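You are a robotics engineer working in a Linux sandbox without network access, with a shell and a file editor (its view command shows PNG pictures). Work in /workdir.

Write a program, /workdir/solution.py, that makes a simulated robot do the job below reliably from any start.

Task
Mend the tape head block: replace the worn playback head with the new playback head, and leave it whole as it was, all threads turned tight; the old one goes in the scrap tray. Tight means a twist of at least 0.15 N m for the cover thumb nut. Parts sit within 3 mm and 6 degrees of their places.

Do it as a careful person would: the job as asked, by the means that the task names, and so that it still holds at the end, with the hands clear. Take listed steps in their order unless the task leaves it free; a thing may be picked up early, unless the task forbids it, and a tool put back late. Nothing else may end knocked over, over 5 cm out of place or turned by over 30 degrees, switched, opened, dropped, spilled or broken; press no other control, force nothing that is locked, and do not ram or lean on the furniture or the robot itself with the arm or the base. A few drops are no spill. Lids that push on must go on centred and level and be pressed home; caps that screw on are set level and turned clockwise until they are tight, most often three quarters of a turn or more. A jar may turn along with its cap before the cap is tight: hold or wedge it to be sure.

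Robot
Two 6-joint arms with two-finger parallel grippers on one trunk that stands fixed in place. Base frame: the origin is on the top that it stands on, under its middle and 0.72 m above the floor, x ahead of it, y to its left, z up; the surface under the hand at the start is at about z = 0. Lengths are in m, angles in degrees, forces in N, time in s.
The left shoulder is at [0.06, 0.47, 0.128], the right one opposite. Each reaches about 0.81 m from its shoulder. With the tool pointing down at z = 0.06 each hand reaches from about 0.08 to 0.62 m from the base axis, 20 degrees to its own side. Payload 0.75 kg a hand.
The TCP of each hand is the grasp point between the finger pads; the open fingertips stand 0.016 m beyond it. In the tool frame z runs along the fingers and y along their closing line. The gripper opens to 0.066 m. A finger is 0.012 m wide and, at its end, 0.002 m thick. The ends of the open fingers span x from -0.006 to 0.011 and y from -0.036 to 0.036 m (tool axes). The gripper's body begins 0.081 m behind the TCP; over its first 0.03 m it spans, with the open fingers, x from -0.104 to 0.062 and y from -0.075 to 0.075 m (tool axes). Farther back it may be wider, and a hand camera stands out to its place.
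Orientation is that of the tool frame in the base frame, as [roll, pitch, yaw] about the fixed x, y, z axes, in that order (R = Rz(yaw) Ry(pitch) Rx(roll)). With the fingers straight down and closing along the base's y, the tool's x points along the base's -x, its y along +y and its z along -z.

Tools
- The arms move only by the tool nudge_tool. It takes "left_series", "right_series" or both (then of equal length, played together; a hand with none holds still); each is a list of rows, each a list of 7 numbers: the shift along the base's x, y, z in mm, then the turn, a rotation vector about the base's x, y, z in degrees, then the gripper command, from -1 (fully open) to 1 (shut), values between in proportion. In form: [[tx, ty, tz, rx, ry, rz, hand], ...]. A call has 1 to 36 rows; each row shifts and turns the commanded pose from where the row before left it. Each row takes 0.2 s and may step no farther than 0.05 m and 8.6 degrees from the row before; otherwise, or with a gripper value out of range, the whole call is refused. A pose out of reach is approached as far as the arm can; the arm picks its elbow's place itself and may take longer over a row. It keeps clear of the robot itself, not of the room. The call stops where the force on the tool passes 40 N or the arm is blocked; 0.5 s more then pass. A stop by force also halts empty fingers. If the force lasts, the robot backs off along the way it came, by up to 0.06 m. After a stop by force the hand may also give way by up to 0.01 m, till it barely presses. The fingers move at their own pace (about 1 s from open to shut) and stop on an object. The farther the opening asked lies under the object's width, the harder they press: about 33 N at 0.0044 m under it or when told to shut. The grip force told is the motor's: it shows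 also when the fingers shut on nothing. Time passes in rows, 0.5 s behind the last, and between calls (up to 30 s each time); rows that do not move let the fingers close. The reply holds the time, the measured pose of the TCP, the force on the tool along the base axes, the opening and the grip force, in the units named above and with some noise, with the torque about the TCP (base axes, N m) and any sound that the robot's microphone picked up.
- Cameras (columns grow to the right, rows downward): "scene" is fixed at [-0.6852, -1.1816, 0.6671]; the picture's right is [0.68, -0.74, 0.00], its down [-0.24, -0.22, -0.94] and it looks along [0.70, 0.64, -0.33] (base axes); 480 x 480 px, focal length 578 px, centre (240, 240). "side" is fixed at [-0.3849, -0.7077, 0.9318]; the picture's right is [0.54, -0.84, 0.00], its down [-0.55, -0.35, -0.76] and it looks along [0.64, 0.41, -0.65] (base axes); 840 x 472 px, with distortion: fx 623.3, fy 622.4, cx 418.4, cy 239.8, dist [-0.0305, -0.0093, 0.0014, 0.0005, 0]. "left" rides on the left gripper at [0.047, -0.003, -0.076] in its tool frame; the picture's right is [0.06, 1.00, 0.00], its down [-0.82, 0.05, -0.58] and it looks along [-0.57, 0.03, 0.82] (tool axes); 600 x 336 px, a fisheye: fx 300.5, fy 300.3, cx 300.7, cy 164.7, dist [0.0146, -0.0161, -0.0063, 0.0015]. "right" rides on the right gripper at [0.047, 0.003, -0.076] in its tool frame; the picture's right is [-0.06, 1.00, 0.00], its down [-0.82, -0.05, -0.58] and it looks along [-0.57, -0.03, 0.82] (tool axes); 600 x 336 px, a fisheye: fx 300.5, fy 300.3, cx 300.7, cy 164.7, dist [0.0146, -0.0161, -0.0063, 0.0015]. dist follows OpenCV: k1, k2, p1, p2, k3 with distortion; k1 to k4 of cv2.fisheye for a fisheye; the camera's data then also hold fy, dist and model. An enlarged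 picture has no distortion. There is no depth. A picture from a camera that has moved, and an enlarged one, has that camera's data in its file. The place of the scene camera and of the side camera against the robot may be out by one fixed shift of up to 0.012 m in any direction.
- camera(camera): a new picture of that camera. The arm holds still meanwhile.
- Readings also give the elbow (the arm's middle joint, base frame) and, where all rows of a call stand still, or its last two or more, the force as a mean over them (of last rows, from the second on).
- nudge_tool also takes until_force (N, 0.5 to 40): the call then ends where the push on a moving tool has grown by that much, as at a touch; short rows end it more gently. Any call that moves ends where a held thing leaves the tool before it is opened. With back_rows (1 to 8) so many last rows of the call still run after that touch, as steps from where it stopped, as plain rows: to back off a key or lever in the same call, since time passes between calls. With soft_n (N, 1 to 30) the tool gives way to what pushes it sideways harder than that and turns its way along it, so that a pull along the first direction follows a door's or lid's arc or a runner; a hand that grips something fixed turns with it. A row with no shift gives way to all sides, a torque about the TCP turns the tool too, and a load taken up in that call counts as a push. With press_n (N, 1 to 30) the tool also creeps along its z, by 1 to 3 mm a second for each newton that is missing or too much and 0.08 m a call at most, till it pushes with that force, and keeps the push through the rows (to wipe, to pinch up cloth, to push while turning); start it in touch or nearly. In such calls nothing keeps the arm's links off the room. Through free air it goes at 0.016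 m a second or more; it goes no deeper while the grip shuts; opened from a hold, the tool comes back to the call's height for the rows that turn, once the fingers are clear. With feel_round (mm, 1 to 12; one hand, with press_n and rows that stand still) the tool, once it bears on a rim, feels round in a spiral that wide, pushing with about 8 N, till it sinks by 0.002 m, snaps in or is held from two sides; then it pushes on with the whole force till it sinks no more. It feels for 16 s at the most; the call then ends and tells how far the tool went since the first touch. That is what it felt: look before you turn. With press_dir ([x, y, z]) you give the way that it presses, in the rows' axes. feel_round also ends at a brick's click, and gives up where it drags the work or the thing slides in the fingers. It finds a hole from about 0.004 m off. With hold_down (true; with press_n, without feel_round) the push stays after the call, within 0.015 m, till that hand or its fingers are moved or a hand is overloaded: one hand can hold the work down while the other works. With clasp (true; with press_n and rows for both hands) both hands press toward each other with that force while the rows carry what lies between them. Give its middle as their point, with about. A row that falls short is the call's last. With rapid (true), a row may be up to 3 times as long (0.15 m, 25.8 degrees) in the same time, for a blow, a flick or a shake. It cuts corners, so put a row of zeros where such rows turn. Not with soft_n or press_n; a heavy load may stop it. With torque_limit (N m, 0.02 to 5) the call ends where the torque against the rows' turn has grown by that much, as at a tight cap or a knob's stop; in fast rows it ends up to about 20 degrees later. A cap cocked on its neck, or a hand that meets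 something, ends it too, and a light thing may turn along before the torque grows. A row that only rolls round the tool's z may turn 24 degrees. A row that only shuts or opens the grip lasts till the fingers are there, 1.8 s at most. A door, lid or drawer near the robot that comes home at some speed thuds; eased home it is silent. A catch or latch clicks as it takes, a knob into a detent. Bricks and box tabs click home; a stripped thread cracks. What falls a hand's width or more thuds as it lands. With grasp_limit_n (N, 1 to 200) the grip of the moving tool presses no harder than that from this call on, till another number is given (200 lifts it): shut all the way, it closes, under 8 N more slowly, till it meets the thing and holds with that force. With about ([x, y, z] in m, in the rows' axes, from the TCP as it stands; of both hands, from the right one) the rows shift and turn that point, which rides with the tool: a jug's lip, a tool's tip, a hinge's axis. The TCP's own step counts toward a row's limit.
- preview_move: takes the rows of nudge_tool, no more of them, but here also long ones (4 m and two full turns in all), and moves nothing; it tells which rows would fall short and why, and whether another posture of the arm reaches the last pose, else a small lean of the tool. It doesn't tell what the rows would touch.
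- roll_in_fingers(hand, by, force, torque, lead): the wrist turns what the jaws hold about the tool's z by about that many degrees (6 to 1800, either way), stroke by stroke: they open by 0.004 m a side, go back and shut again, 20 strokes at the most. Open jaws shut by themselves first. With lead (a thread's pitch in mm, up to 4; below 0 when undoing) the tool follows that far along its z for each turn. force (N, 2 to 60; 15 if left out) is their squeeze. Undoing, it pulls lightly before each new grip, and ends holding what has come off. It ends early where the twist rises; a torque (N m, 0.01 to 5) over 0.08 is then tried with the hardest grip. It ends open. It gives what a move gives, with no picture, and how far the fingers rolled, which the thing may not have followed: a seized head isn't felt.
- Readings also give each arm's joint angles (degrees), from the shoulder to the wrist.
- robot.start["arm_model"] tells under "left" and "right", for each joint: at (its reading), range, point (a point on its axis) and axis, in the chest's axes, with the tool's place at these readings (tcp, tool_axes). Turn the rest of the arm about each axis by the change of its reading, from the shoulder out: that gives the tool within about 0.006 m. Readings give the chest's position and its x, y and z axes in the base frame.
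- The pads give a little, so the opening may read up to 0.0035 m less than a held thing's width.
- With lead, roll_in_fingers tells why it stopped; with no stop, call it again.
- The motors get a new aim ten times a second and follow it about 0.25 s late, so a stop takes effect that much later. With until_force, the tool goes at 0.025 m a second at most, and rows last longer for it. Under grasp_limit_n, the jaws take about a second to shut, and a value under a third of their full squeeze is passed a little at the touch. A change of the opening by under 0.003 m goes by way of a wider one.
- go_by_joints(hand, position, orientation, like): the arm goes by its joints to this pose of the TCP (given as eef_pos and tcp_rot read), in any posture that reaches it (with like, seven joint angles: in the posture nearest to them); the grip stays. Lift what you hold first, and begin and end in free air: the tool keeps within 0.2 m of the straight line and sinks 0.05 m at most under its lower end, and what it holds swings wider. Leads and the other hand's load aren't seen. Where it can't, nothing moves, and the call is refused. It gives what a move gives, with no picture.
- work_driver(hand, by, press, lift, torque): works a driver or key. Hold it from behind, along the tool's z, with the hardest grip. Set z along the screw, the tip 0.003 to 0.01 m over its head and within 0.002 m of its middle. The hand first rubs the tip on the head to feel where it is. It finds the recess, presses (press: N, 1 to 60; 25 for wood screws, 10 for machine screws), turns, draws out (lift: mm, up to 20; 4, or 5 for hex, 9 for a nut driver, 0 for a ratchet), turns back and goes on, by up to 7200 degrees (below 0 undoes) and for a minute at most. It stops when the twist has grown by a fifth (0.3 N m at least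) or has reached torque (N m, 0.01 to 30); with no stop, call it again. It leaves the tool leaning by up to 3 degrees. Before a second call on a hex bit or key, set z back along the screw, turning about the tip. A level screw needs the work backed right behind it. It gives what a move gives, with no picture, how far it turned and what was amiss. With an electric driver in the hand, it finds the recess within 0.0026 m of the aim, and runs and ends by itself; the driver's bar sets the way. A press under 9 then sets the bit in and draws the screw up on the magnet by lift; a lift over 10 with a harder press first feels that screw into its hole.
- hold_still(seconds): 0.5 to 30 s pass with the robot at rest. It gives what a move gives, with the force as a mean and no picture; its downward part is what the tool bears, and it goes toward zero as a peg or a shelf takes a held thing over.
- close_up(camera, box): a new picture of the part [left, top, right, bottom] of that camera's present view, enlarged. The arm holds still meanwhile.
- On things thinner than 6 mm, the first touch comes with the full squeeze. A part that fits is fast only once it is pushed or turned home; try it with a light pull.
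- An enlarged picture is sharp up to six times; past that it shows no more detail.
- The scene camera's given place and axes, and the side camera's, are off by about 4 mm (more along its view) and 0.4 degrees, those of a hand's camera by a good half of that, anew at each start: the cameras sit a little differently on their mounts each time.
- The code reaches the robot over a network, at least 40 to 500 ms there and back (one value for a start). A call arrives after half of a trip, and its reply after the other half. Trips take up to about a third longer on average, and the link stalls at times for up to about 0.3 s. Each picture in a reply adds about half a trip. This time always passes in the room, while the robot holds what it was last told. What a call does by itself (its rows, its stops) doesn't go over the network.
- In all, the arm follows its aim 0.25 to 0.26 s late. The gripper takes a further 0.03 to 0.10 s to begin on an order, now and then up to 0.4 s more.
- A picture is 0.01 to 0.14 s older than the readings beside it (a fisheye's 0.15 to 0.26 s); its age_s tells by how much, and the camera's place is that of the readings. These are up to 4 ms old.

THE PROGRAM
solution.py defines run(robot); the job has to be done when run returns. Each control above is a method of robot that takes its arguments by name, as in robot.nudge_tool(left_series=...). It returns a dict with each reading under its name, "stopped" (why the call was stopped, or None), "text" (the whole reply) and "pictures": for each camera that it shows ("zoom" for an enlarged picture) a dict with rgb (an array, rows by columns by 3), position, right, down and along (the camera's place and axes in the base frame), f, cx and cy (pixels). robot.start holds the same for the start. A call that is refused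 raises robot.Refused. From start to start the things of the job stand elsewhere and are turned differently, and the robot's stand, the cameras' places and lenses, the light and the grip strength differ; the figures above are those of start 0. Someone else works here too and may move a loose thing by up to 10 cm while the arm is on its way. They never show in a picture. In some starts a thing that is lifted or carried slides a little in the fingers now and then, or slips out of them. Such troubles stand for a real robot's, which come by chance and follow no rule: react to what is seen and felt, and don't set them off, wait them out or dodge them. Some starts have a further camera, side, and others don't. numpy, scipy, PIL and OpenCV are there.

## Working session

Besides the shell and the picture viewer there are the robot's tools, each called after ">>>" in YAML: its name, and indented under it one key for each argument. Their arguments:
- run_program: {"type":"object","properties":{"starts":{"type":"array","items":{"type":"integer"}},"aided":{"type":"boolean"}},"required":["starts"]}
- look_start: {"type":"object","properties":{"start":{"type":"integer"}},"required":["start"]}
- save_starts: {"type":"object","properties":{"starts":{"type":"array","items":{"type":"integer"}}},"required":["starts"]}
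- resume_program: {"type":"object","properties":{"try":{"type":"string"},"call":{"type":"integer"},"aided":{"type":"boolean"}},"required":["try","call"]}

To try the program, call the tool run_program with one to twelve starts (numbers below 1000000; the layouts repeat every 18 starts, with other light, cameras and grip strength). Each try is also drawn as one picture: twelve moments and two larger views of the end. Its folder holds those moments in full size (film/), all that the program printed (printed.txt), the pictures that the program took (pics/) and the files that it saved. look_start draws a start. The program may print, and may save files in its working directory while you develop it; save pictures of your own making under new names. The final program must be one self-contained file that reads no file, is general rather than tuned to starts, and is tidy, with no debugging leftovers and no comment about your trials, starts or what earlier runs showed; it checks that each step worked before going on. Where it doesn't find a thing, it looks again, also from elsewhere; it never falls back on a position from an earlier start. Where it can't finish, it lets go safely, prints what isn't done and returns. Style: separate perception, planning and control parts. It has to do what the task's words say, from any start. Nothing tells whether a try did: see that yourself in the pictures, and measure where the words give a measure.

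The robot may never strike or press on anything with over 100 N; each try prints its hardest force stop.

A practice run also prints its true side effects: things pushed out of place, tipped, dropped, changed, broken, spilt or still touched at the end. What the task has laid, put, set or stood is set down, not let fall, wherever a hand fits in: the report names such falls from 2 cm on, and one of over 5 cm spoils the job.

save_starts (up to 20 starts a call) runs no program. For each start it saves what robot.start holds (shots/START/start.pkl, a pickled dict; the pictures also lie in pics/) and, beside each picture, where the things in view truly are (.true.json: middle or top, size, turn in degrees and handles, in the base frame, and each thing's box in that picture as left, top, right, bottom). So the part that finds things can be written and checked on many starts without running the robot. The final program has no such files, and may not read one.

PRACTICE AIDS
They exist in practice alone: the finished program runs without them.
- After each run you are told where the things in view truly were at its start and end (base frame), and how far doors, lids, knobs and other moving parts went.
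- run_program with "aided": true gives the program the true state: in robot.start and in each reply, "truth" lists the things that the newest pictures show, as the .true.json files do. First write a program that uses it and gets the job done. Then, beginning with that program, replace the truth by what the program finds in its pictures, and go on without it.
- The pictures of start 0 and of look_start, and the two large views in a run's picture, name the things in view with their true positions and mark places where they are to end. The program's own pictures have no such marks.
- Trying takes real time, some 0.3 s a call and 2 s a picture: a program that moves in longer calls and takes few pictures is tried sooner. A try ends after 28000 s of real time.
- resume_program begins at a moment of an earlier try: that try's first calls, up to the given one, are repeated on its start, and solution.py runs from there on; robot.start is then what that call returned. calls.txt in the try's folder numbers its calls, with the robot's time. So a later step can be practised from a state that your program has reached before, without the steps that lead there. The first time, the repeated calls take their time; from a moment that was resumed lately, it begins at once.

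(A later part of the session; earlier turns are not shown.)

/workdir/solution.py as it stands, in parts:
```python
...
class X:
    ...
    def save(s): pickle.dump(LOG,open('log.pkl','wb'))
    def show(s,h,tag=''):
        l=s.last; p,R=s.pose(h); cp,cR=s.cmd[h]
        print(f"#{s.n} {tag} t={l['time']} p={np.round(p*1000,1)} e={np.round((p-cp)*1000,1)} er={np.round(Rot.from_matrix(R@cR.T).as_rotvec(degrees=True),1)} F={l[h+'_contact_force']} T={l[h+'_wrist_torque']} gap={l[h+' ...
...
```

View /workdir/dev/m.png

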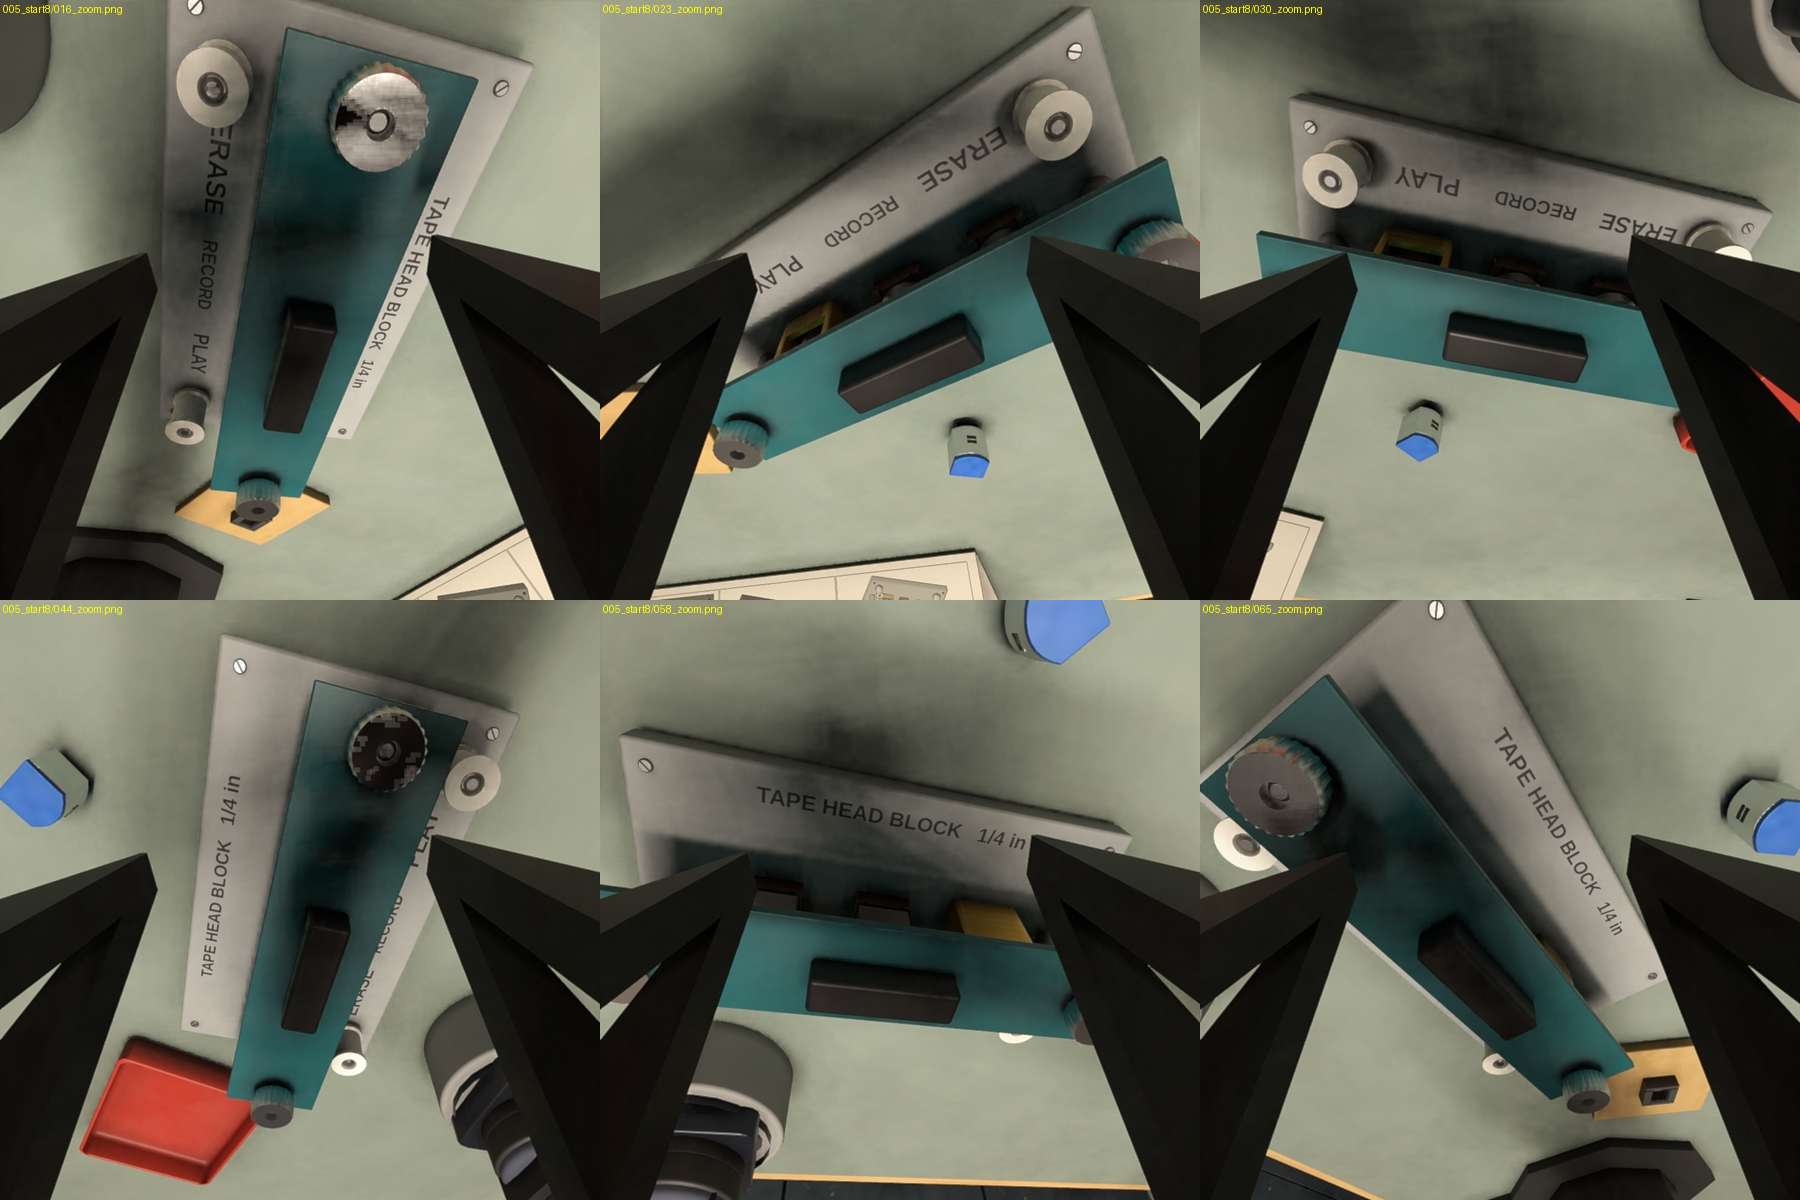

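```bash
cd /workdir; mkdir -p dev/src
cat > dev/src/geom.py <<'EOF'
import numpy as np
import cv2
from scipy.spatial.transform import Rotation

MM = 0.001
UP = np.array([0.0, 0.0, 1.0])


def unit(v):
    v = np.asarray(v, float)
    return v / np.maximum(np.linalg.norm(v, axis=-1, keepdims=True), 1e-12)


def wrap(degrees):
    return (degrees + 180.0) % 360.0 - 180.0


def rot(vector):
    """Rotation matrix of a rotation vector in degrees."""
    return Rotation.from_rotvec(np.radians(np.asarray(vector, float))).as_matrix()


def rotvec(matrix):
    """Rotation vector in degrees of a rotation matrix."""
    return np.degrees(Rotation.from_matrix(matrix[:3, :3]).as_rotvec())


def frame(position=(0, 0, 0), axes=None):
    pose = np.eye(4)
    pose[:3, 3] = position
    if axes is not None:
        pose[:3, :3] = axes
    return pose


def flat(x, y, z=0.0, yaw=0.0):
    """A level frame."""
    return frame((x, y, z), rot((0, 0, yaw)))


def inv(pose):
    return frame(-pose[:3, :3].T @ pose[:3, 3], pose[:3, :3].T)


def apply(pose, points):
    return np.asarray(points, float) @ pose[:3, :3].T + pose[:3, 3]


def yaw_of(pose):
    return float(np.degrees(np.arctan2(pose[1, 0], pose[0, 0])))


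def twist(step):
    """The frame displaced by a step (shift in m, turn in radians)."""
    return frame(step[:3], Rotation.from_rotvec(step[3:]).as_matrix())


def untwist(pose):
    return np.concatenate([pose[:3, 3], Rotation.from_matrix(pose[:3, :3]).as_rotvec()])


def skew(v):
    return np.array([[0, -v[2], v[1]], [v[2], 0, -v[0]], [-v[1], v[0], 0]])


def adjoint(pose):
    """Carries a small step from the pose's own frame into its parent frame."""
    out = np.zeros((6, 6))
    out[:3, :3] = out[3:, 3:] = pose[:3, :3]
    out[:3, 3:] = skew(pose[:3, 3]) @ pose[:3, :3]
    return out


def spread(shift_mm, turn_deg):
    """Covariance of a step with these standard deviations."""
    sigma = np.concatenate([np.broadcast_to(shift_mm, 3) * MM, np.radians(np.broadcast_to(turn_deg, 3))])
    return np.diag(sigma ** 2)
EOF
cat > dev/src/shape.py <<'EOF'
class Shape:
    """A rigid thing as convex solids, which hide what is behind them, and points on its edges."""

    def __init__(self, spacing=2.0):
        self.spacing = spacing * MM
        self.solids = []
        self.edges = np.zeros((0, 15))  # point, tangent, two face normals, smooth, weight, tag
        self.tags = ['']

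    def _edge(self, a, b, normal_a, normal_b, smooth, weight, tag):
        if weight <= 0:
            return
        if tag not in self.tags:
            self.tags.append(tag)
        length = np.linalg.norm(b - a)
        count = max(1, round(length / self.spacing))
        share = min(1.0, 1.5 * length / self.spacing)
        rest = np.concatenate([(b - a) / length, normal_a, normal_b, [smooth, weight * share, self.tags.index(tag)]])
        points = a + np.outer((np.arange(count) + 0.5) / count, b - a)
        self.edges = np.vstack([self.edges, np.hstack([points, np.tile(rest, (count, 1))])])

    def prism(self, outline, bottom, top, weights=(1, 1, 1), tag=''):
        """Adds an upright prism (mm); weights tell how well its bottom, side and top edges show."""
        ring = np.asarray(outline, float) * MM
        along = np.roll(ring, -1, 0) - ring
        normals = unit(np.column_stack([along[:, 1], -along[:, 0], 0 * along[:, 0]]))
        low, high = (np.column_stack([ring, np.full(len(ring), z * MM)]) for z in (bottom, top))
        for i, normal in enumerate(normals):
            j = (i + 1) % len(ring)
            self._edge(low[i], low[j], normal, -UP, False, weights[0], tag + ' bottom')
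            self._edge(low[i], high[i], normal, normals[i - 1], normal @ normals[i - 1] > 0.9, weights[1], tag + ' side')
            self._edge(high[i], high[j], normal, UP, False, weights[2], tag + ' top')
        planes = np.vstack([normals, UP, -UP])
        offsets = np.concatenate([np.sum(normals * low, 1), [top * MM, -bottom * MM]])
        self._solid(planes, offsets, np.vstack([low, high]))
        return self

    def _solid(self, planes, offsets, corners):
        middle = (corners.min(0) + corners.max(0)) / 2
        self.solids.append((planes, offsets, middle, np.linalg.norm(corners - middle, axis=1).max(), corners))

    def mark(self, points, normal=UP, weight=1.0, closed=True, tag=''):
        """Adds a line (mm) drawn on a face."""
        points = np.asarray(points, float) * MM
        for i in range(len(points) - (not closed)):
            self._edge(points[i], points[(i + 1) % len(points)], normal, normal, False, weight, tag)
        return self

    def add(self, other, pose):
        """Adds another shape at a pose."""
        edges = other.edges.copy()
        edges[:, :3] = apply(pose, edges[:, :3])
        for k in (3, 6, 9):
            edges[:, k:k + 3] = edges[:, k:k + 3] @ pose[:3, :3].T
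        self.tags += [tag for tag in other.tags if tag not in self.tags]
        edges[:, 14] = np.array([self.tags.index(tag) for tag in other.tags])[edges[:, 14].astype(int)]
        self.edges = np.vstack([self.edges, edges])
        for planes, offsets, _, _, corners in other.solids:
            planes = planes @ pose[:3, :3].T
            self._solid(planes, offsets + planes @ pose[:3, 3], apply(pose, corners))
        return self

    def hides(self, eye, points, margin=-0.15 * MM):
        """Which of the points the solids, grown by a margin, hide from the eye."""
        hidden = np.zeros(len(points), bool)
        rays = points - eye
        directions = unit(rays)
        for planes, offsets, middle, radius, _ in self.solids:
            miss = np.linalg.norm(np.cross(directions, middle - eye), axis=1)
            near = np.flatnonzero((miss < radius + abs(margin)) & ~hidden)
            if len(near):
                rate = rays[near] @ planes.T
                rate[np.abs(rate) < 1e-12] = 1e-12
                crossing = (offsets + margin - planes @ eye) / rate
                enter = np.where(rate < 0, crossing, 0).max(1)
                leave = np.where(rate > 0, crossing, 1).min(1)
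                hidden[near[enter < np.minimum(leave, 1)]] = True
        return hidden

    def seen_from(self, eye):
        """The edge points that the shape itself leaves in view of the eye."""
        sight = unit(eye - self.edges[:, :3])
        a, b = np.sum(self.edges[:, 6:9] * sight, 1), np.sum(self.edges[:, 9:12] * sight, 1)
        shown = np.where(self.edges[:, 12] > 0, (a > 0) != (b > 0), np.maximum(a, b) > 0.03)
        edges = self.edges[shown]
        return edges[~self.hides(eye, edges[:, :3])]


def rectangle(length, width, x=0.0, y=0.0):
    return np.array([[-1, -1], [1, -1], [1, 1], [-1, 1]]) * [length / 2, width / 2] + [x, y]


def circle(diameter, x=0.0, y=0.0, sides=24):
    angles = np.arange(sides) * 2 * np.pi / sides
    return np.column_stack([np.cos(angles), np.sin(angles)]) * diameter / 2 * (1 + 3.3 / sides ** 2) + [x, y]


def at_height(outline, z):
    return np.column_stack([outline, np.full(len(outline), z)])
EOF
cat > dev/src/view.py <<'EOF'
class View:
    """A picture with its camera."""

    def __init__(self, picture):
        self.rgb = np.ascontiguousarray(picture['rgb'][:, :, :3])
        self.size = np.array(self.rgb.shape[1::-1])
        axes = np.column_stack([picture['right'], picture['down'], picture['along']])
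        self.pose = frame(picture['position'], Rotation.from_matrix(axes).as_matrix())
        self.focal = np.array([picture['f'], picture.get('fy', picture['f'])])
        self.centre = np.array([picture['cx'], picture['cy']]) - 0.5
        self.dist = np.asarray(picture.get('dist', np.zeros(5)), float)
        self.fisheye = picture.get('model') == 'fisheye'
        self.tone = cv2.GaussianBlur(np.sqrt(self.rgb.astype(np.float32) + 8), (0, 0), 0.7)
        self.blocked = np.zeros(self.rgb.shape[:2], bool)

    def project(self, points):
        """Pixels of points given in the camera's frame."""
        points = np.asarray(points, float)
        k = self.dist
        if self.fisheye:
            radius = np.maximum(np.hypot(points[..., 0], points[..., 1]), 1e-9)
            angle = np.minimum(np.arctan2(radius, points[..., 2]), 1.45)
            bent = angle * (1 + k[0] * angle ** 2 + k[1] * angle ** 4 + k[2] * angle ** 6 + k[3] * angle ** 8)
            plane = points[..., :2] * (bent / radius)[..., None]
        else:
            plane = np.clip(points[..., :2] / np.maximum(points[..., 2:], 1e-4), -50, 50)
            x, y = plane[..., 0], plane[..., 1]
            r2 = np.minimum(x * x + y * y, 1.5)
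            plane = plane * (1 + k[0] * r2 + k[1] * r2 ** 2)[..., None] + np.stack(
                [2 * k[2] * x * y + k[3] * (r2 + 2 * x * x), k[2] * (r2 + 2 * y * y) + 2 * k[3] * x * y], -1)
        return plane * self.focal + self.centre

    def rays(self, pixels):
        """Directions, in the camera's frame, in which the pixels look."""
        plane = ((np.asarray(pixels, float).reshape(-1, 1, 2) - self.centre) / self.focal)
        if self.fisheye:
            plane = cv2.fisheye.undistortPoints(plane, np.eye(3), self.dist)
        else:
            plane = cv2.undistortPoints(plane, np.eye(3), self.dist)
        return unit(np.column_stack([plane.reshape(-1, 2), np.ones(len(plane))]))

    def shows(self, pixels, border=3):
        """Which pixels lie in the picture and clear of the fingers."""
        inside = np.all((pixels >= border) & (pixels <= self.size - 1 - border), -1)
        index = np.clip(np.rint(pixels), 0, self.size - 1).astype(int)
        return inside & ~self.blocked[index[..., 1], index[..., 0]]

    def sample(self, image, pixels):
        pixels = pixels.astype(np.float32)
        return cv2.remap(image, pixels[..., 0], pixels[..., 1], cv2.INTER_LINEAR, borderMode=cv2.BORDER_REPLICATE)
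EOF
cat > dev/src/fit.py <<'EOF'
class Trace:
    """The edges of a shape as a view would show them, with the shape at a pose in the camera's frame."""

    def __init__(self, view, shape, pose, screens=()):
        eye = inv(pose)[:3, 3]
        edges = shape.seen_from(eye)
        points = apply(pose, edges[:, :3])
        keep = (points[:, 2] > 0.01) & view.shows(view.project(points))
        edges, points = edges[keep], points[keep]
        for screen, screen_pose in screens:
            back = inv(screen_pose)
            keep = ~screen.hides(back[:3, 3], apply(back, points), margin=0.0)
            edges, points = edges[keep], points[keep]
        self.view, self.edges, self.pose = view, edges, pose
        self.pixels = view.project(points)
        along = view.project(points + 1e-4 * edges[:, 3:6] @ pose[:3, :3].T) - self.pixels
        stride = np.linalg.norm(along, axis=1) * shape.spacing / 1e-4
        self.along = unit(along)
        self.across = self.along[:, ::-1] * [1, -1]
        self.weights = edges[:, 13] * np.minimum(stride / 5.0, 1.0)
        slope = np.stack([np.sum((view.project(points + 1e-5 * axis) - self.pixels) * self.across, 1) / 1e-5
                          for axis in pose[:3, :3].T], 1)
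        self.slopes = np.hstack([slope, np.cross(edges[:, :3], slope)])

    def contrast(self, reach):
        """Edge strength from 0 to 1 at whole pixels across each edge point, from -reach to reach."""
        offsets = np.arange(-reach - 1, reach + 2)
        lines = self.pixels[:, None] + offsets[:, None] * self.across[:, None]
        taps = [self.view.sample(self.view.tone, lines + k * self.along[:, None]) for k in (-2, 0, 2)]
        profile = sum(taps) / 3
        across = np.linalg.norm(profile[:, 2:] - profile[:, :-2], axis=2) / 2
        along = np.linalg.norm(taps[2] - taps[0], axis=2)[:, 1:-1] / 4
        strength = np.maximum(across - along, 0)
        return strength * self.view.shows(lines[:, 1:-1], 1)

    def match(self, tolerance):
        """For each edge point the offset to the likeliest edge in the picture, and the trust in it."""
        reach = int(np.ceil(2.5 * tolerance)) + 2
        strength = self.contrast(reach)
        left, middle, right = strength[:, :-2], strength[:, 1:-1], strength[:, 2:]
        peak = (middle > left) & (middle >= right)
        offsets = np.arange(1 - reach, reach) + np.where(
            peak, 0.5 * (left - right) / np.minimum(left + right - 2 * middle, -1e-6), 0)
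        clear = middle ** 2 / (middle ** 2 + EDGE_CONTRAST ** 2)
        odds = peak * clear * np.exp(-0.5 * (offsets / tolerance) ** 2)
        best = (np.arange(len(odds)), odds.argmax(1))
        return offsets[best], odds[best] ** 2 / (odds.sum(1) + 1e-6)


EDGE_CONTRAST = 0.25


class Fit:
    """A pose, its covariance in its own frame, and how much of the shape the picture bears out."""

    def __init__(self, pose, information, covariance, support, count):
        self.pose, self.information, self.covariance = pose, information, covariance
        self.support, self.count = support, count


def refine(view, shape, guess, prior, screens=(), tolerances=(5, 3.5, 2.5, 1.8, 1.2, 1.0, 1.0), start=None):
    """Draws the shape's edges onto those in the picture, from a guess with a prior covariance."""
    pose = guess if start is None else start
    stiffness = np.linalg.inv(prior)
    information, support, count = np.zeros((6, 6)), 0.0, 0.0
    for tolerance in tolerances:
        trace = Trace(view, shape, pose, screens)
        count = trace.weights.sum()
        if len(trace.weights) < 6:
            return Fit(pose, np.zeros((6, 6)), prior, 0.0, 0.0)
        offsets, trust = trace.match(tolerance)
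        support = float(trust @ trace.weights / count)
        pull = untwist(inv(pose) @ guess)
        step = np.zeros(6)
        for _ in range(3):
            misfit = (offsets - trace.slopes @ step) / tolerance
            weights = trust * trace.weights / (1 + misfit ** 2) / (4 * tolerance ** 2)
            information = trace.slopes.T @ (trace.slopes * weights[:, None])
            step = np.linalg.solve(information + stiffness, trace.slopes.T @ (weights * offsets) + stiffness @ pull)
        pose = pose @ twist(step)
    return Fit(pose, information, np.linalg.inv(information + stiffness), support, count)


def search(view, shape, guess, prior, screens=(), tries=3, seed=0):
    """Like refine, but first looks through the whole spread of the prior for the best starts."""
    trace = Trace(view, shape, guess, screens)
    if len(trace.weights) < 6:
        return Fit(guess, np.zeros((6, 6)), prior, 0.0, 0.0)
    root = np.linalg.cholesky(prior)
    slopes = trace.slopes @ root
    wander = np.sqrt(np.average(np.sum(slopes ** 2, 1), weights=trace.weights))
    if wander < 2.0:
        return refine(view, shape, guess, prior, screens, (3, 2, 1.4, 1.0, 1.0))
    reach = int(min(3.5 * wander, 120)) + 4
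    strength = trace.contrast(reach)
    clear = strength ** 2 / (strength ** 2 + EDGE_CONTRAST ** 2)
    clear = np.maximum(clear - cv2.blur(clear, (21, 1)), 0).astype(np.float32)
    chosen = np.arange(0, len(clear), max(1, len(clear) // 350))
    clear, slopes, weights = clear[chosen], slopes[chosen], trace.weights[chosen] / trace.weights[chosen].sum()
    rng = np.random.default_rng(seed)
    pool, blur = rng.normal(size=(4000, 6)) * 1.2, max(wander / 4, 1.5)
    gram = slopes.T @ (slopes * weights[:, None])
    while True:
        field = cv2.GaussianBlur(clear, (0, 0), sigmaX=blur, sigmaY=1e-3) * blur
        index = np.clip(np.rint(pool @ slopes.T).astype(int) + reach, 0, 2 * reach)
        scores = field[np.arange(len(field)), index] @ weights - 0.002 * np.sum(pool ** 2, 1)
        best = []
        for k in np.argsort(-scores)[:600]:
            if all((pool[k] - other) @ gram @ (pool[k] - other) > max(blur, 2.5) ** 2 for other in best):
                best.append(pool[k])
                if len(best) == 12:
                    break
        if blur <= 1.5:
            break
        jitter = np.linalg.cholesky(np.linalg.inv(gram * 3 / blur ** 2 + np.eye(6)))
        pool = np.vstack([best] + [centre + rng.normal(size=(200, 6)) @ jitter.T for centre in best])
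        blur = max(blur / 1.6, 1.5)
    fits = [refine(view, shape, guess, prior, screens, start=guess @ twist(root @ draw)) for draw in best[:tries]]
    return max(fits, key=lambda fit: fit.support)
EOF
cat > dev/lib.py <<'EOF'
import json, glob, pickle, os, sys, time
from PIL import Image
_here=os.path.dirname(os.path.abspath(__file__))
for _n in open(_here+'/parts.txt').read().split():
    exec(compile(open(f'{_here}/src/{_n}.py').read(), f'{_here}/src/{_n}.py','exec'))
np.set_printoptions(precision=2, suppress=True, linewidth=200)
def loadpic(f):
    d=json.load(open(f[:-4]+'.json')); d['rgb']=np.array(Image.open(f).convert('RGB')); return d
def draw(view, items, scale=1.5, img=None):
    im=cv2.resize(view.rgb if img is None else img,None,fx=scale,fy=scale,interpolation=cv2.INTER_CUBIC)
    for it in items:
        shape,pose,col=it[:3]
        t=Trace(view,shape,pose,it[3] if len(it)>3 else ())
        for p in t.pixels:
            q=((p+0.5)*scale-0.5)*16
            cv2.circle(im,(int(q[0]),int(q[1])),10,col,-1,cv2.LINE_AA,4)
    return im
def tile(ims,out,cols=3):
    H=max(i.shape[0] for i in ims);W=max(i.shape[1] for i in ims)
    rows=(len(ims)+cols-1)//cols; M=np.zeros((H*rows,W*cols,3),np.uint8)
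    for k,i in enumerate(ims): M[(k//cols)*H:(k//cols)*H+i.shape[0],(k%cols)*W:(k%cols)*W+i.shape[1]]=i
    Image.fromarray(M).save(out)
def loadrun(d):
    """list of (name, args, reply) with pictures' rgb put back"""
    log=pickle.load(open(d+'/log.pkl','rb'))
    files=sorted(f for f in glob.glob(d+'/pics/*.png') if not os.path.basename(f).startswith('000'))
    files.sort(key=lambda f:int(os.path.basename(f).split('_')[0]))
    k=0
    for name,args,r in log:
        for c,p in r.get('pictures',{}).items():
            p['file']=files[k]; k+=1
    return log
def getpic(r):
    p=list(r['pictures'].values())[0]; p=dict(p); p['rgb']=np.array(Image.open(p['file']).convert('RGB')); return p
EOF
echo "geom shape view fit" > dev/parts.txt
cat > dev/t1.py <<'EOF'
from lib import *
def block():
    s=Shape(2.5)
    s.prism(rectangle(210,120),0,17,(0.5,0.5,1),'plate')
    for sx in (-1,1):
        for sy in (-1,1): s.mark(at_height(circle(6,sx*97,sy*52,12),17),tag='screw')
        s.prism(circle(19,sx*80,-40),41,43,(0,0,1),'guide')
        s.prism(circle(16,sx*80,-40),21,41,(0,0,0),'guideb')
        s.prism(circle(22,sx*88,0),62,77,(0,0.5,0.5),'nut')
        s.prism(circle(14,sx*88,0),17,58,(0,0.5,0),'post')
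    s.prism(rectangle(200,48),58,62,(1,1,1),'cover')
    s.prism(rectangle(50,16),62,76,(0.5,0.5,0.5),'handle')
    s.prism(rectangle(31,31,48,0),17,56,(0.5,0.5,0.5),'shield')
    return s
B=block()
log=loadrun('../runs/005_start8')
T=flat(0.152,-0.078,0,-89)
ims=[]
for name,a,r in log:
    if name=='close_up' and a['camera']=='right':
        v=View(getpic(r)); v.blocked=cv2.dilate((cv2.morphologyEx((v.rgb.max(2)<35).astype(np.uint8),cv2.MORPH_OPEN,np.ones((25,25)))),np.ones((9,9)))>0
        g=inv(v.pose)@T
        A=adjoint(inv(g)@frame((0,0,0.09)))
        prior=A@spread(6,3)@A.T
        t0=time.time(); f=search(v,B,g,prior); 
        print(round(f.support,2),round(f.count),round(time.time()-t0,2),untwist(inv(g)@f.pose)*[1e3,1e3,1e3,57.3,57.3,57.3])
        ims.append(draw(v,[(B,g,(255,0,0)),(B,f.pose,(255,255,0))],1))
tile(ims[1:12:2],'m.png')
EOF
cd dev; python3 t1.py
```

```text
0.72 546 0.9 [ -3.13 -13.76  -1.4   -2.74   0.63   0.51]
0.64 485 0.86 [ -2.62 -12.27   0.95  -2.6    0.82  -0.22]
0.76 463 0.25 [ -1.56 -12.88  -0.5   -2.66   0.59   0.18]
0.66 429 0.31 [ -0.7  -10.5    0.68  -2.62   1.05  -0.18]
0.77 395 0.31 [ -3.13 -11.7    0.46  -2.38   1.02   0.2 ]
0.69 412 0.38 [-3.15 -8.42  1.71 -2.37  1.19 -0.13]
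0.67 593 0.41 [-7.04 -9.41  2.53 -2.19  1.91  0.32]
0.67 557 0.33 [-6.03 -6.72  2.87 -2.25  2.03  0.06]
0.63 535 0.36 [-12.05  -8.5    4.9   -1.42   2.49  -0.  ]
0.64 475 0.37 [-9.37 -6.82  5.33 -2.49  2.12 -0.13]
0.72 440 0.31 [-13.72  -9.1    5.95  -0.47   2.9   -0.06]
0.7 436 0.55 [-11.    -7.72   5.14  -1.23   2.38  -0.25]
0.74 381 0.61 [-10.16 -11.6    5.15  -1.41   2.19   0.4 ]
0.66 380 0.28 [-8.55 -9.9   4.34 -1.44  1.98 -0.05]
0.67 565 0.35 [ -6.64 -13.46   1.19  -1.8    1.52   0.81]
0.68 460 0.39 [ -6.05 -12.11   2.09  -1.8    1.31   0.15]
```

View /workdir/dev/m.png

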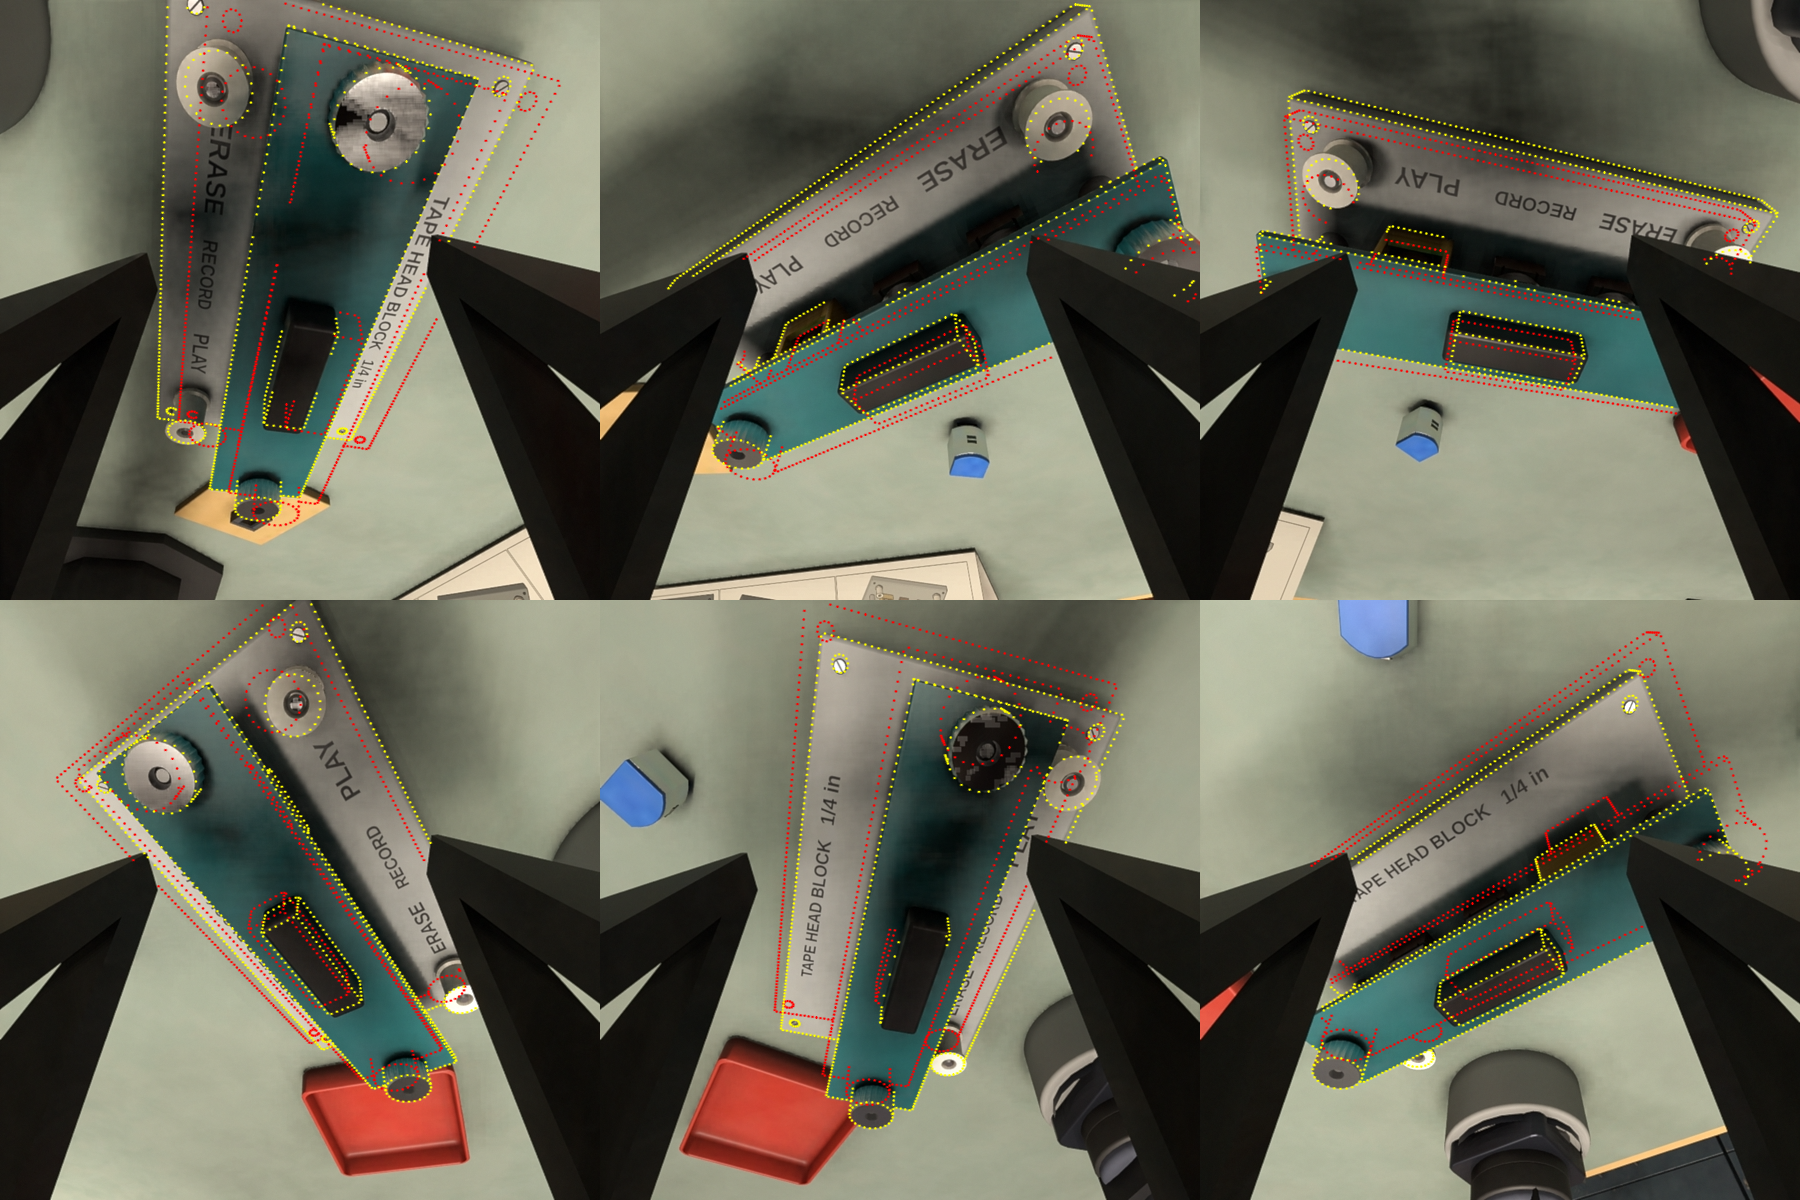

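```bash
cd /workdir/dev; cat > bundle.py <<'EOF'
from lib import *
from scipy.spatial import cKDTree
def darkmask(v):
    v.blocked=cv2.dilate((cv2.morphologyEx((v.rgb.max(2)<35).astype(np.uint8),cv2.MORPH_OPEN,np.ones((25,25)))),np.ones((9,9)))>0
def bundle(build,P,free,obs,tols=(3,2,1.5,1.2,1,1),sig=2.0):
    """obs: list of [view, pose, screens, (build kwargs)]"""
    P=dict(P); P0=dict(P)
    for tol in tols:
        cache={}
        H=np.eye(len(free))/sig**2; b=np.array([(P0[k]-P[k])/sig**2 for k in free]); sup=[]; stats={}
        for o in obs:
            key=o[3] if len(o)>3 else ()
            if key not in cache:
                S=build(P,*key); D=[]
                for k in free:
                    for e in (0.003,-0.003):
                        Q=dict(P); Q[k]+=e; E=build(Q,*key).edges
                        if E.shape==S.edges.shape: break
                    D.append((E[:,:3]-S.edges[:,:3])/e if E.shape==S.edges.shape else 0*S.edges[:,:3])
                cache[key]=(S,np.array(D),cKDTree(S.edges[:,:6]))
            S,D,tree=cache[key]
            f=refine(o[0],S,o[1],spread(10,5),o[2],(tol,tol)); o[1]=f.pose; sup.append(f.support)
            t=Trace(o[0],S,o[1],o[2]); off,tr=t.match(tol)
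            idx=tree.query(t.edges[:,:6])[1]
            Jp=np.einsum('knj,nj->nk',D[:,idx],t.slopes[:,:3])
            w=tr*t.weights/(1+(off/tol)**2)/(4*tol**2)
            A=t.slopes.T@(t.slopes*w[:,None])+np.linalg.inv(spread(10,5)); Bm=t.slopes.T@(Jp*w[:,None])
            H+=Jp.T@(Jp*w[:,None])-Bm.T@np.linalg.solve(A,Bm)
            b+=Jp.T@(w*off)-Bm.T@np.linalg.solve(A,t.slopes.T@(w*off))
            for k in np.unique(t.edges[:,14]):
                m=t.edges[:,14]==k; stats.setdefault(S.tags[int(k)],[]).append(np.column_stack([tr[m],off[m]]))
        d=np.linalg.solve(H,b)
        for k,e in zip(free,d): P[k]+=e
    sd=np.sqrt(np.diag(np.linalg.inv(H)))
    print('support',np.round(np.mean(sup),3), ' '.join(f'{k}={P[k]:.2f}({s:.2f})' for k,s in zip(free,sd)))
    print('; '.join(f"{k}: n={len(np.vstack(v))} tr={np.vstack(v)[:,0].mean():.2f} rms={np.sqrt(np.average(np.vstack(v)[:,1]**2,weights=np.vstack(v)[:,0]+1e-9)):.2f}" for k,v in stats.items()))
    return P
EOF
cat > t2.py <<'EOF'
from bundle import *
P=dict(pl=210,pw=120,pb=3,pt=16.5,sd=6,sx=97,sy=52,sz=17.5,gd=19,gx=80,gy=-41,gz=43,gh=7,nd=22,nx=88,nz=77,nb=64,nh=7,cl=200,cw=48,cb=58,ct=62,hl=50,hw=16,ht=75.5,sh=31,shx=48,shb=17,pd=14)
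def block(P):
    g=type('P',(),P)
    s=Shape(2.5)
    s.prism(rectangle(g.pl,g.pw),g.pb,g.pt,(0.5,0.5,1),'plate')
    for sx in (-1,1):
        for sy in (-1,1): s.mark(at_height(circle(g.sd,sx*g.sx,sy*g.sy,12),g.sz),tag='screw')
        s.prism(circle(g.gd,sx*g.gx,g.gy),g.gz-2,g.gz,(0,0,1),'guide')
        s.mark(at_height(circle(g.gh,sx*g.gx,g.gy,12),g.gz),tag='guidehole')
        s.prism(circle(16,sx*g.gx,g.gy),21,41,(0,0,0),'guideb')
        s.prism(circle(g.nd,sx*g.nx,0),g.nb,g.nz,(0.5,0.5,0.5),'nut')
        s.mark(at_height(circle(g.nh,sx*g.nx,0,12),g.nz),tag='nuthole')
        s.prism(circle(g.pd,sx*g.nx,0),17,58,(0,0.5,0),'post')
    s.prism(rectangle(g.cl,g.cw),g.cb,g.ct,(1,1,1),'cover')
    s.prism(rectangle(g.hl,g.hw),g.ct,g.ht,(0.5,0.5,0.5),'handle')
    s.prism(rectangle(g.sh,g.sh,g.shx,0),g.shb,56,(0.5,0.5,0.5),'shield')
    return s
B=block(P); obs=[]; meta=[]
for d,T in (('005_start8',flat(0.152,-0.078,0,-89)),('005_start4',flat(0.248,-0.1,0,-102))):
  for name,a,r in loadrun('../runs/'+d):
    if name=='close_up':
        v=View(getpic(r))
        g=inv(v.pose)@T
        if a['camera']=='right':
            darkmask(v)
            A=adjoint(inv(g)@frame((0,0,0.09))); prior=A@spread(7,3)@A.T
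        else: prior=spread(6,1)
        f=search(v,B,g,prior); obs.append([v,f.pose,()]); meta.append((d,T,a,r))
P=bundle(block,P,[k for k in P if k not in('cl','ct')],obs,tols=(3,3,2,2,1.5,1.2,1,1))
pickle.dump([(m,o[1],o[0].pose) for m,o in zip(meta,obs)],open('errdata.pkl','wb'))
B=block(P)
tile([draw(obs[k][0],[(B,obs[k][1],(255,255,0))],1.5 if k%18>1 else 1.2) for k in (0,1,5,15)],'m.png',2)
EOF
python3 t2.py
```

```text
support 0.797 pl=209.16(0.10) pw=119.09(0.08) pb=4.29(0.19) pt=15.82(0.09) sd=5.21(0.10) sx=96.27(0.08) sy=51.17(0.08) sz=17.21(0.16) gd=20.03(0.06) gx=80.03(0.04) gy=-41.03(0.05) gz=43.28(0.08) gh=8.45(0.09) nd=20.57(0.08) nx=88.00(0.05) nz=77.21(0.08) nb=62.37(0.17) nh=6.66(0.09) cw=47.71(0.05) cb=58.45(0.08) hl=54.53(0.16) hw=14.50(0.09) ht=75.94(0.08) sh=30.90(0.24) shx=48.09(0.19) shb=17.85(0.38) pd=13.82(0.43)
plate bottom: n=2450 tr=0.51 rms=0.69; plate side: n=278 tr=0.58 rms=0.60; plate top: n=6059 tr=0.85 rms=0.28; screw: n=996 tr=0.69 rms=0.52; guide top: n=1267 tr=0.93 rms=0.20; guidehole: n=699 tr=0.87 rms=0.35; nut bottom: n=635 tr=0.66 rms=0.59; nut side: n=673 tr=0.41 rms=0.92; nut top: n=1329 tr=0.75 rms=0.41; nuthole: n=652 tr=0.75 rms=0.41; cover bottom: n=2405 tr=0.77 rms=0.40; cover side: n=66 tr=0.70 rms=0.41; cover top: n=5874 tr=0.84 rms=0.37; handle bottom: n=816 tr=0.76 rms=0.61; handle side: n=539 tr=0.60 rms=0.63; handle top: n=1781 tr=0.80 rms=0.45; shield bottom: n=347 tr=0.68 rms=0.47; shield side: n=348 tr=0.77 rms=0.29; post side: n=149 tr=0.65 rms=0.37
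```

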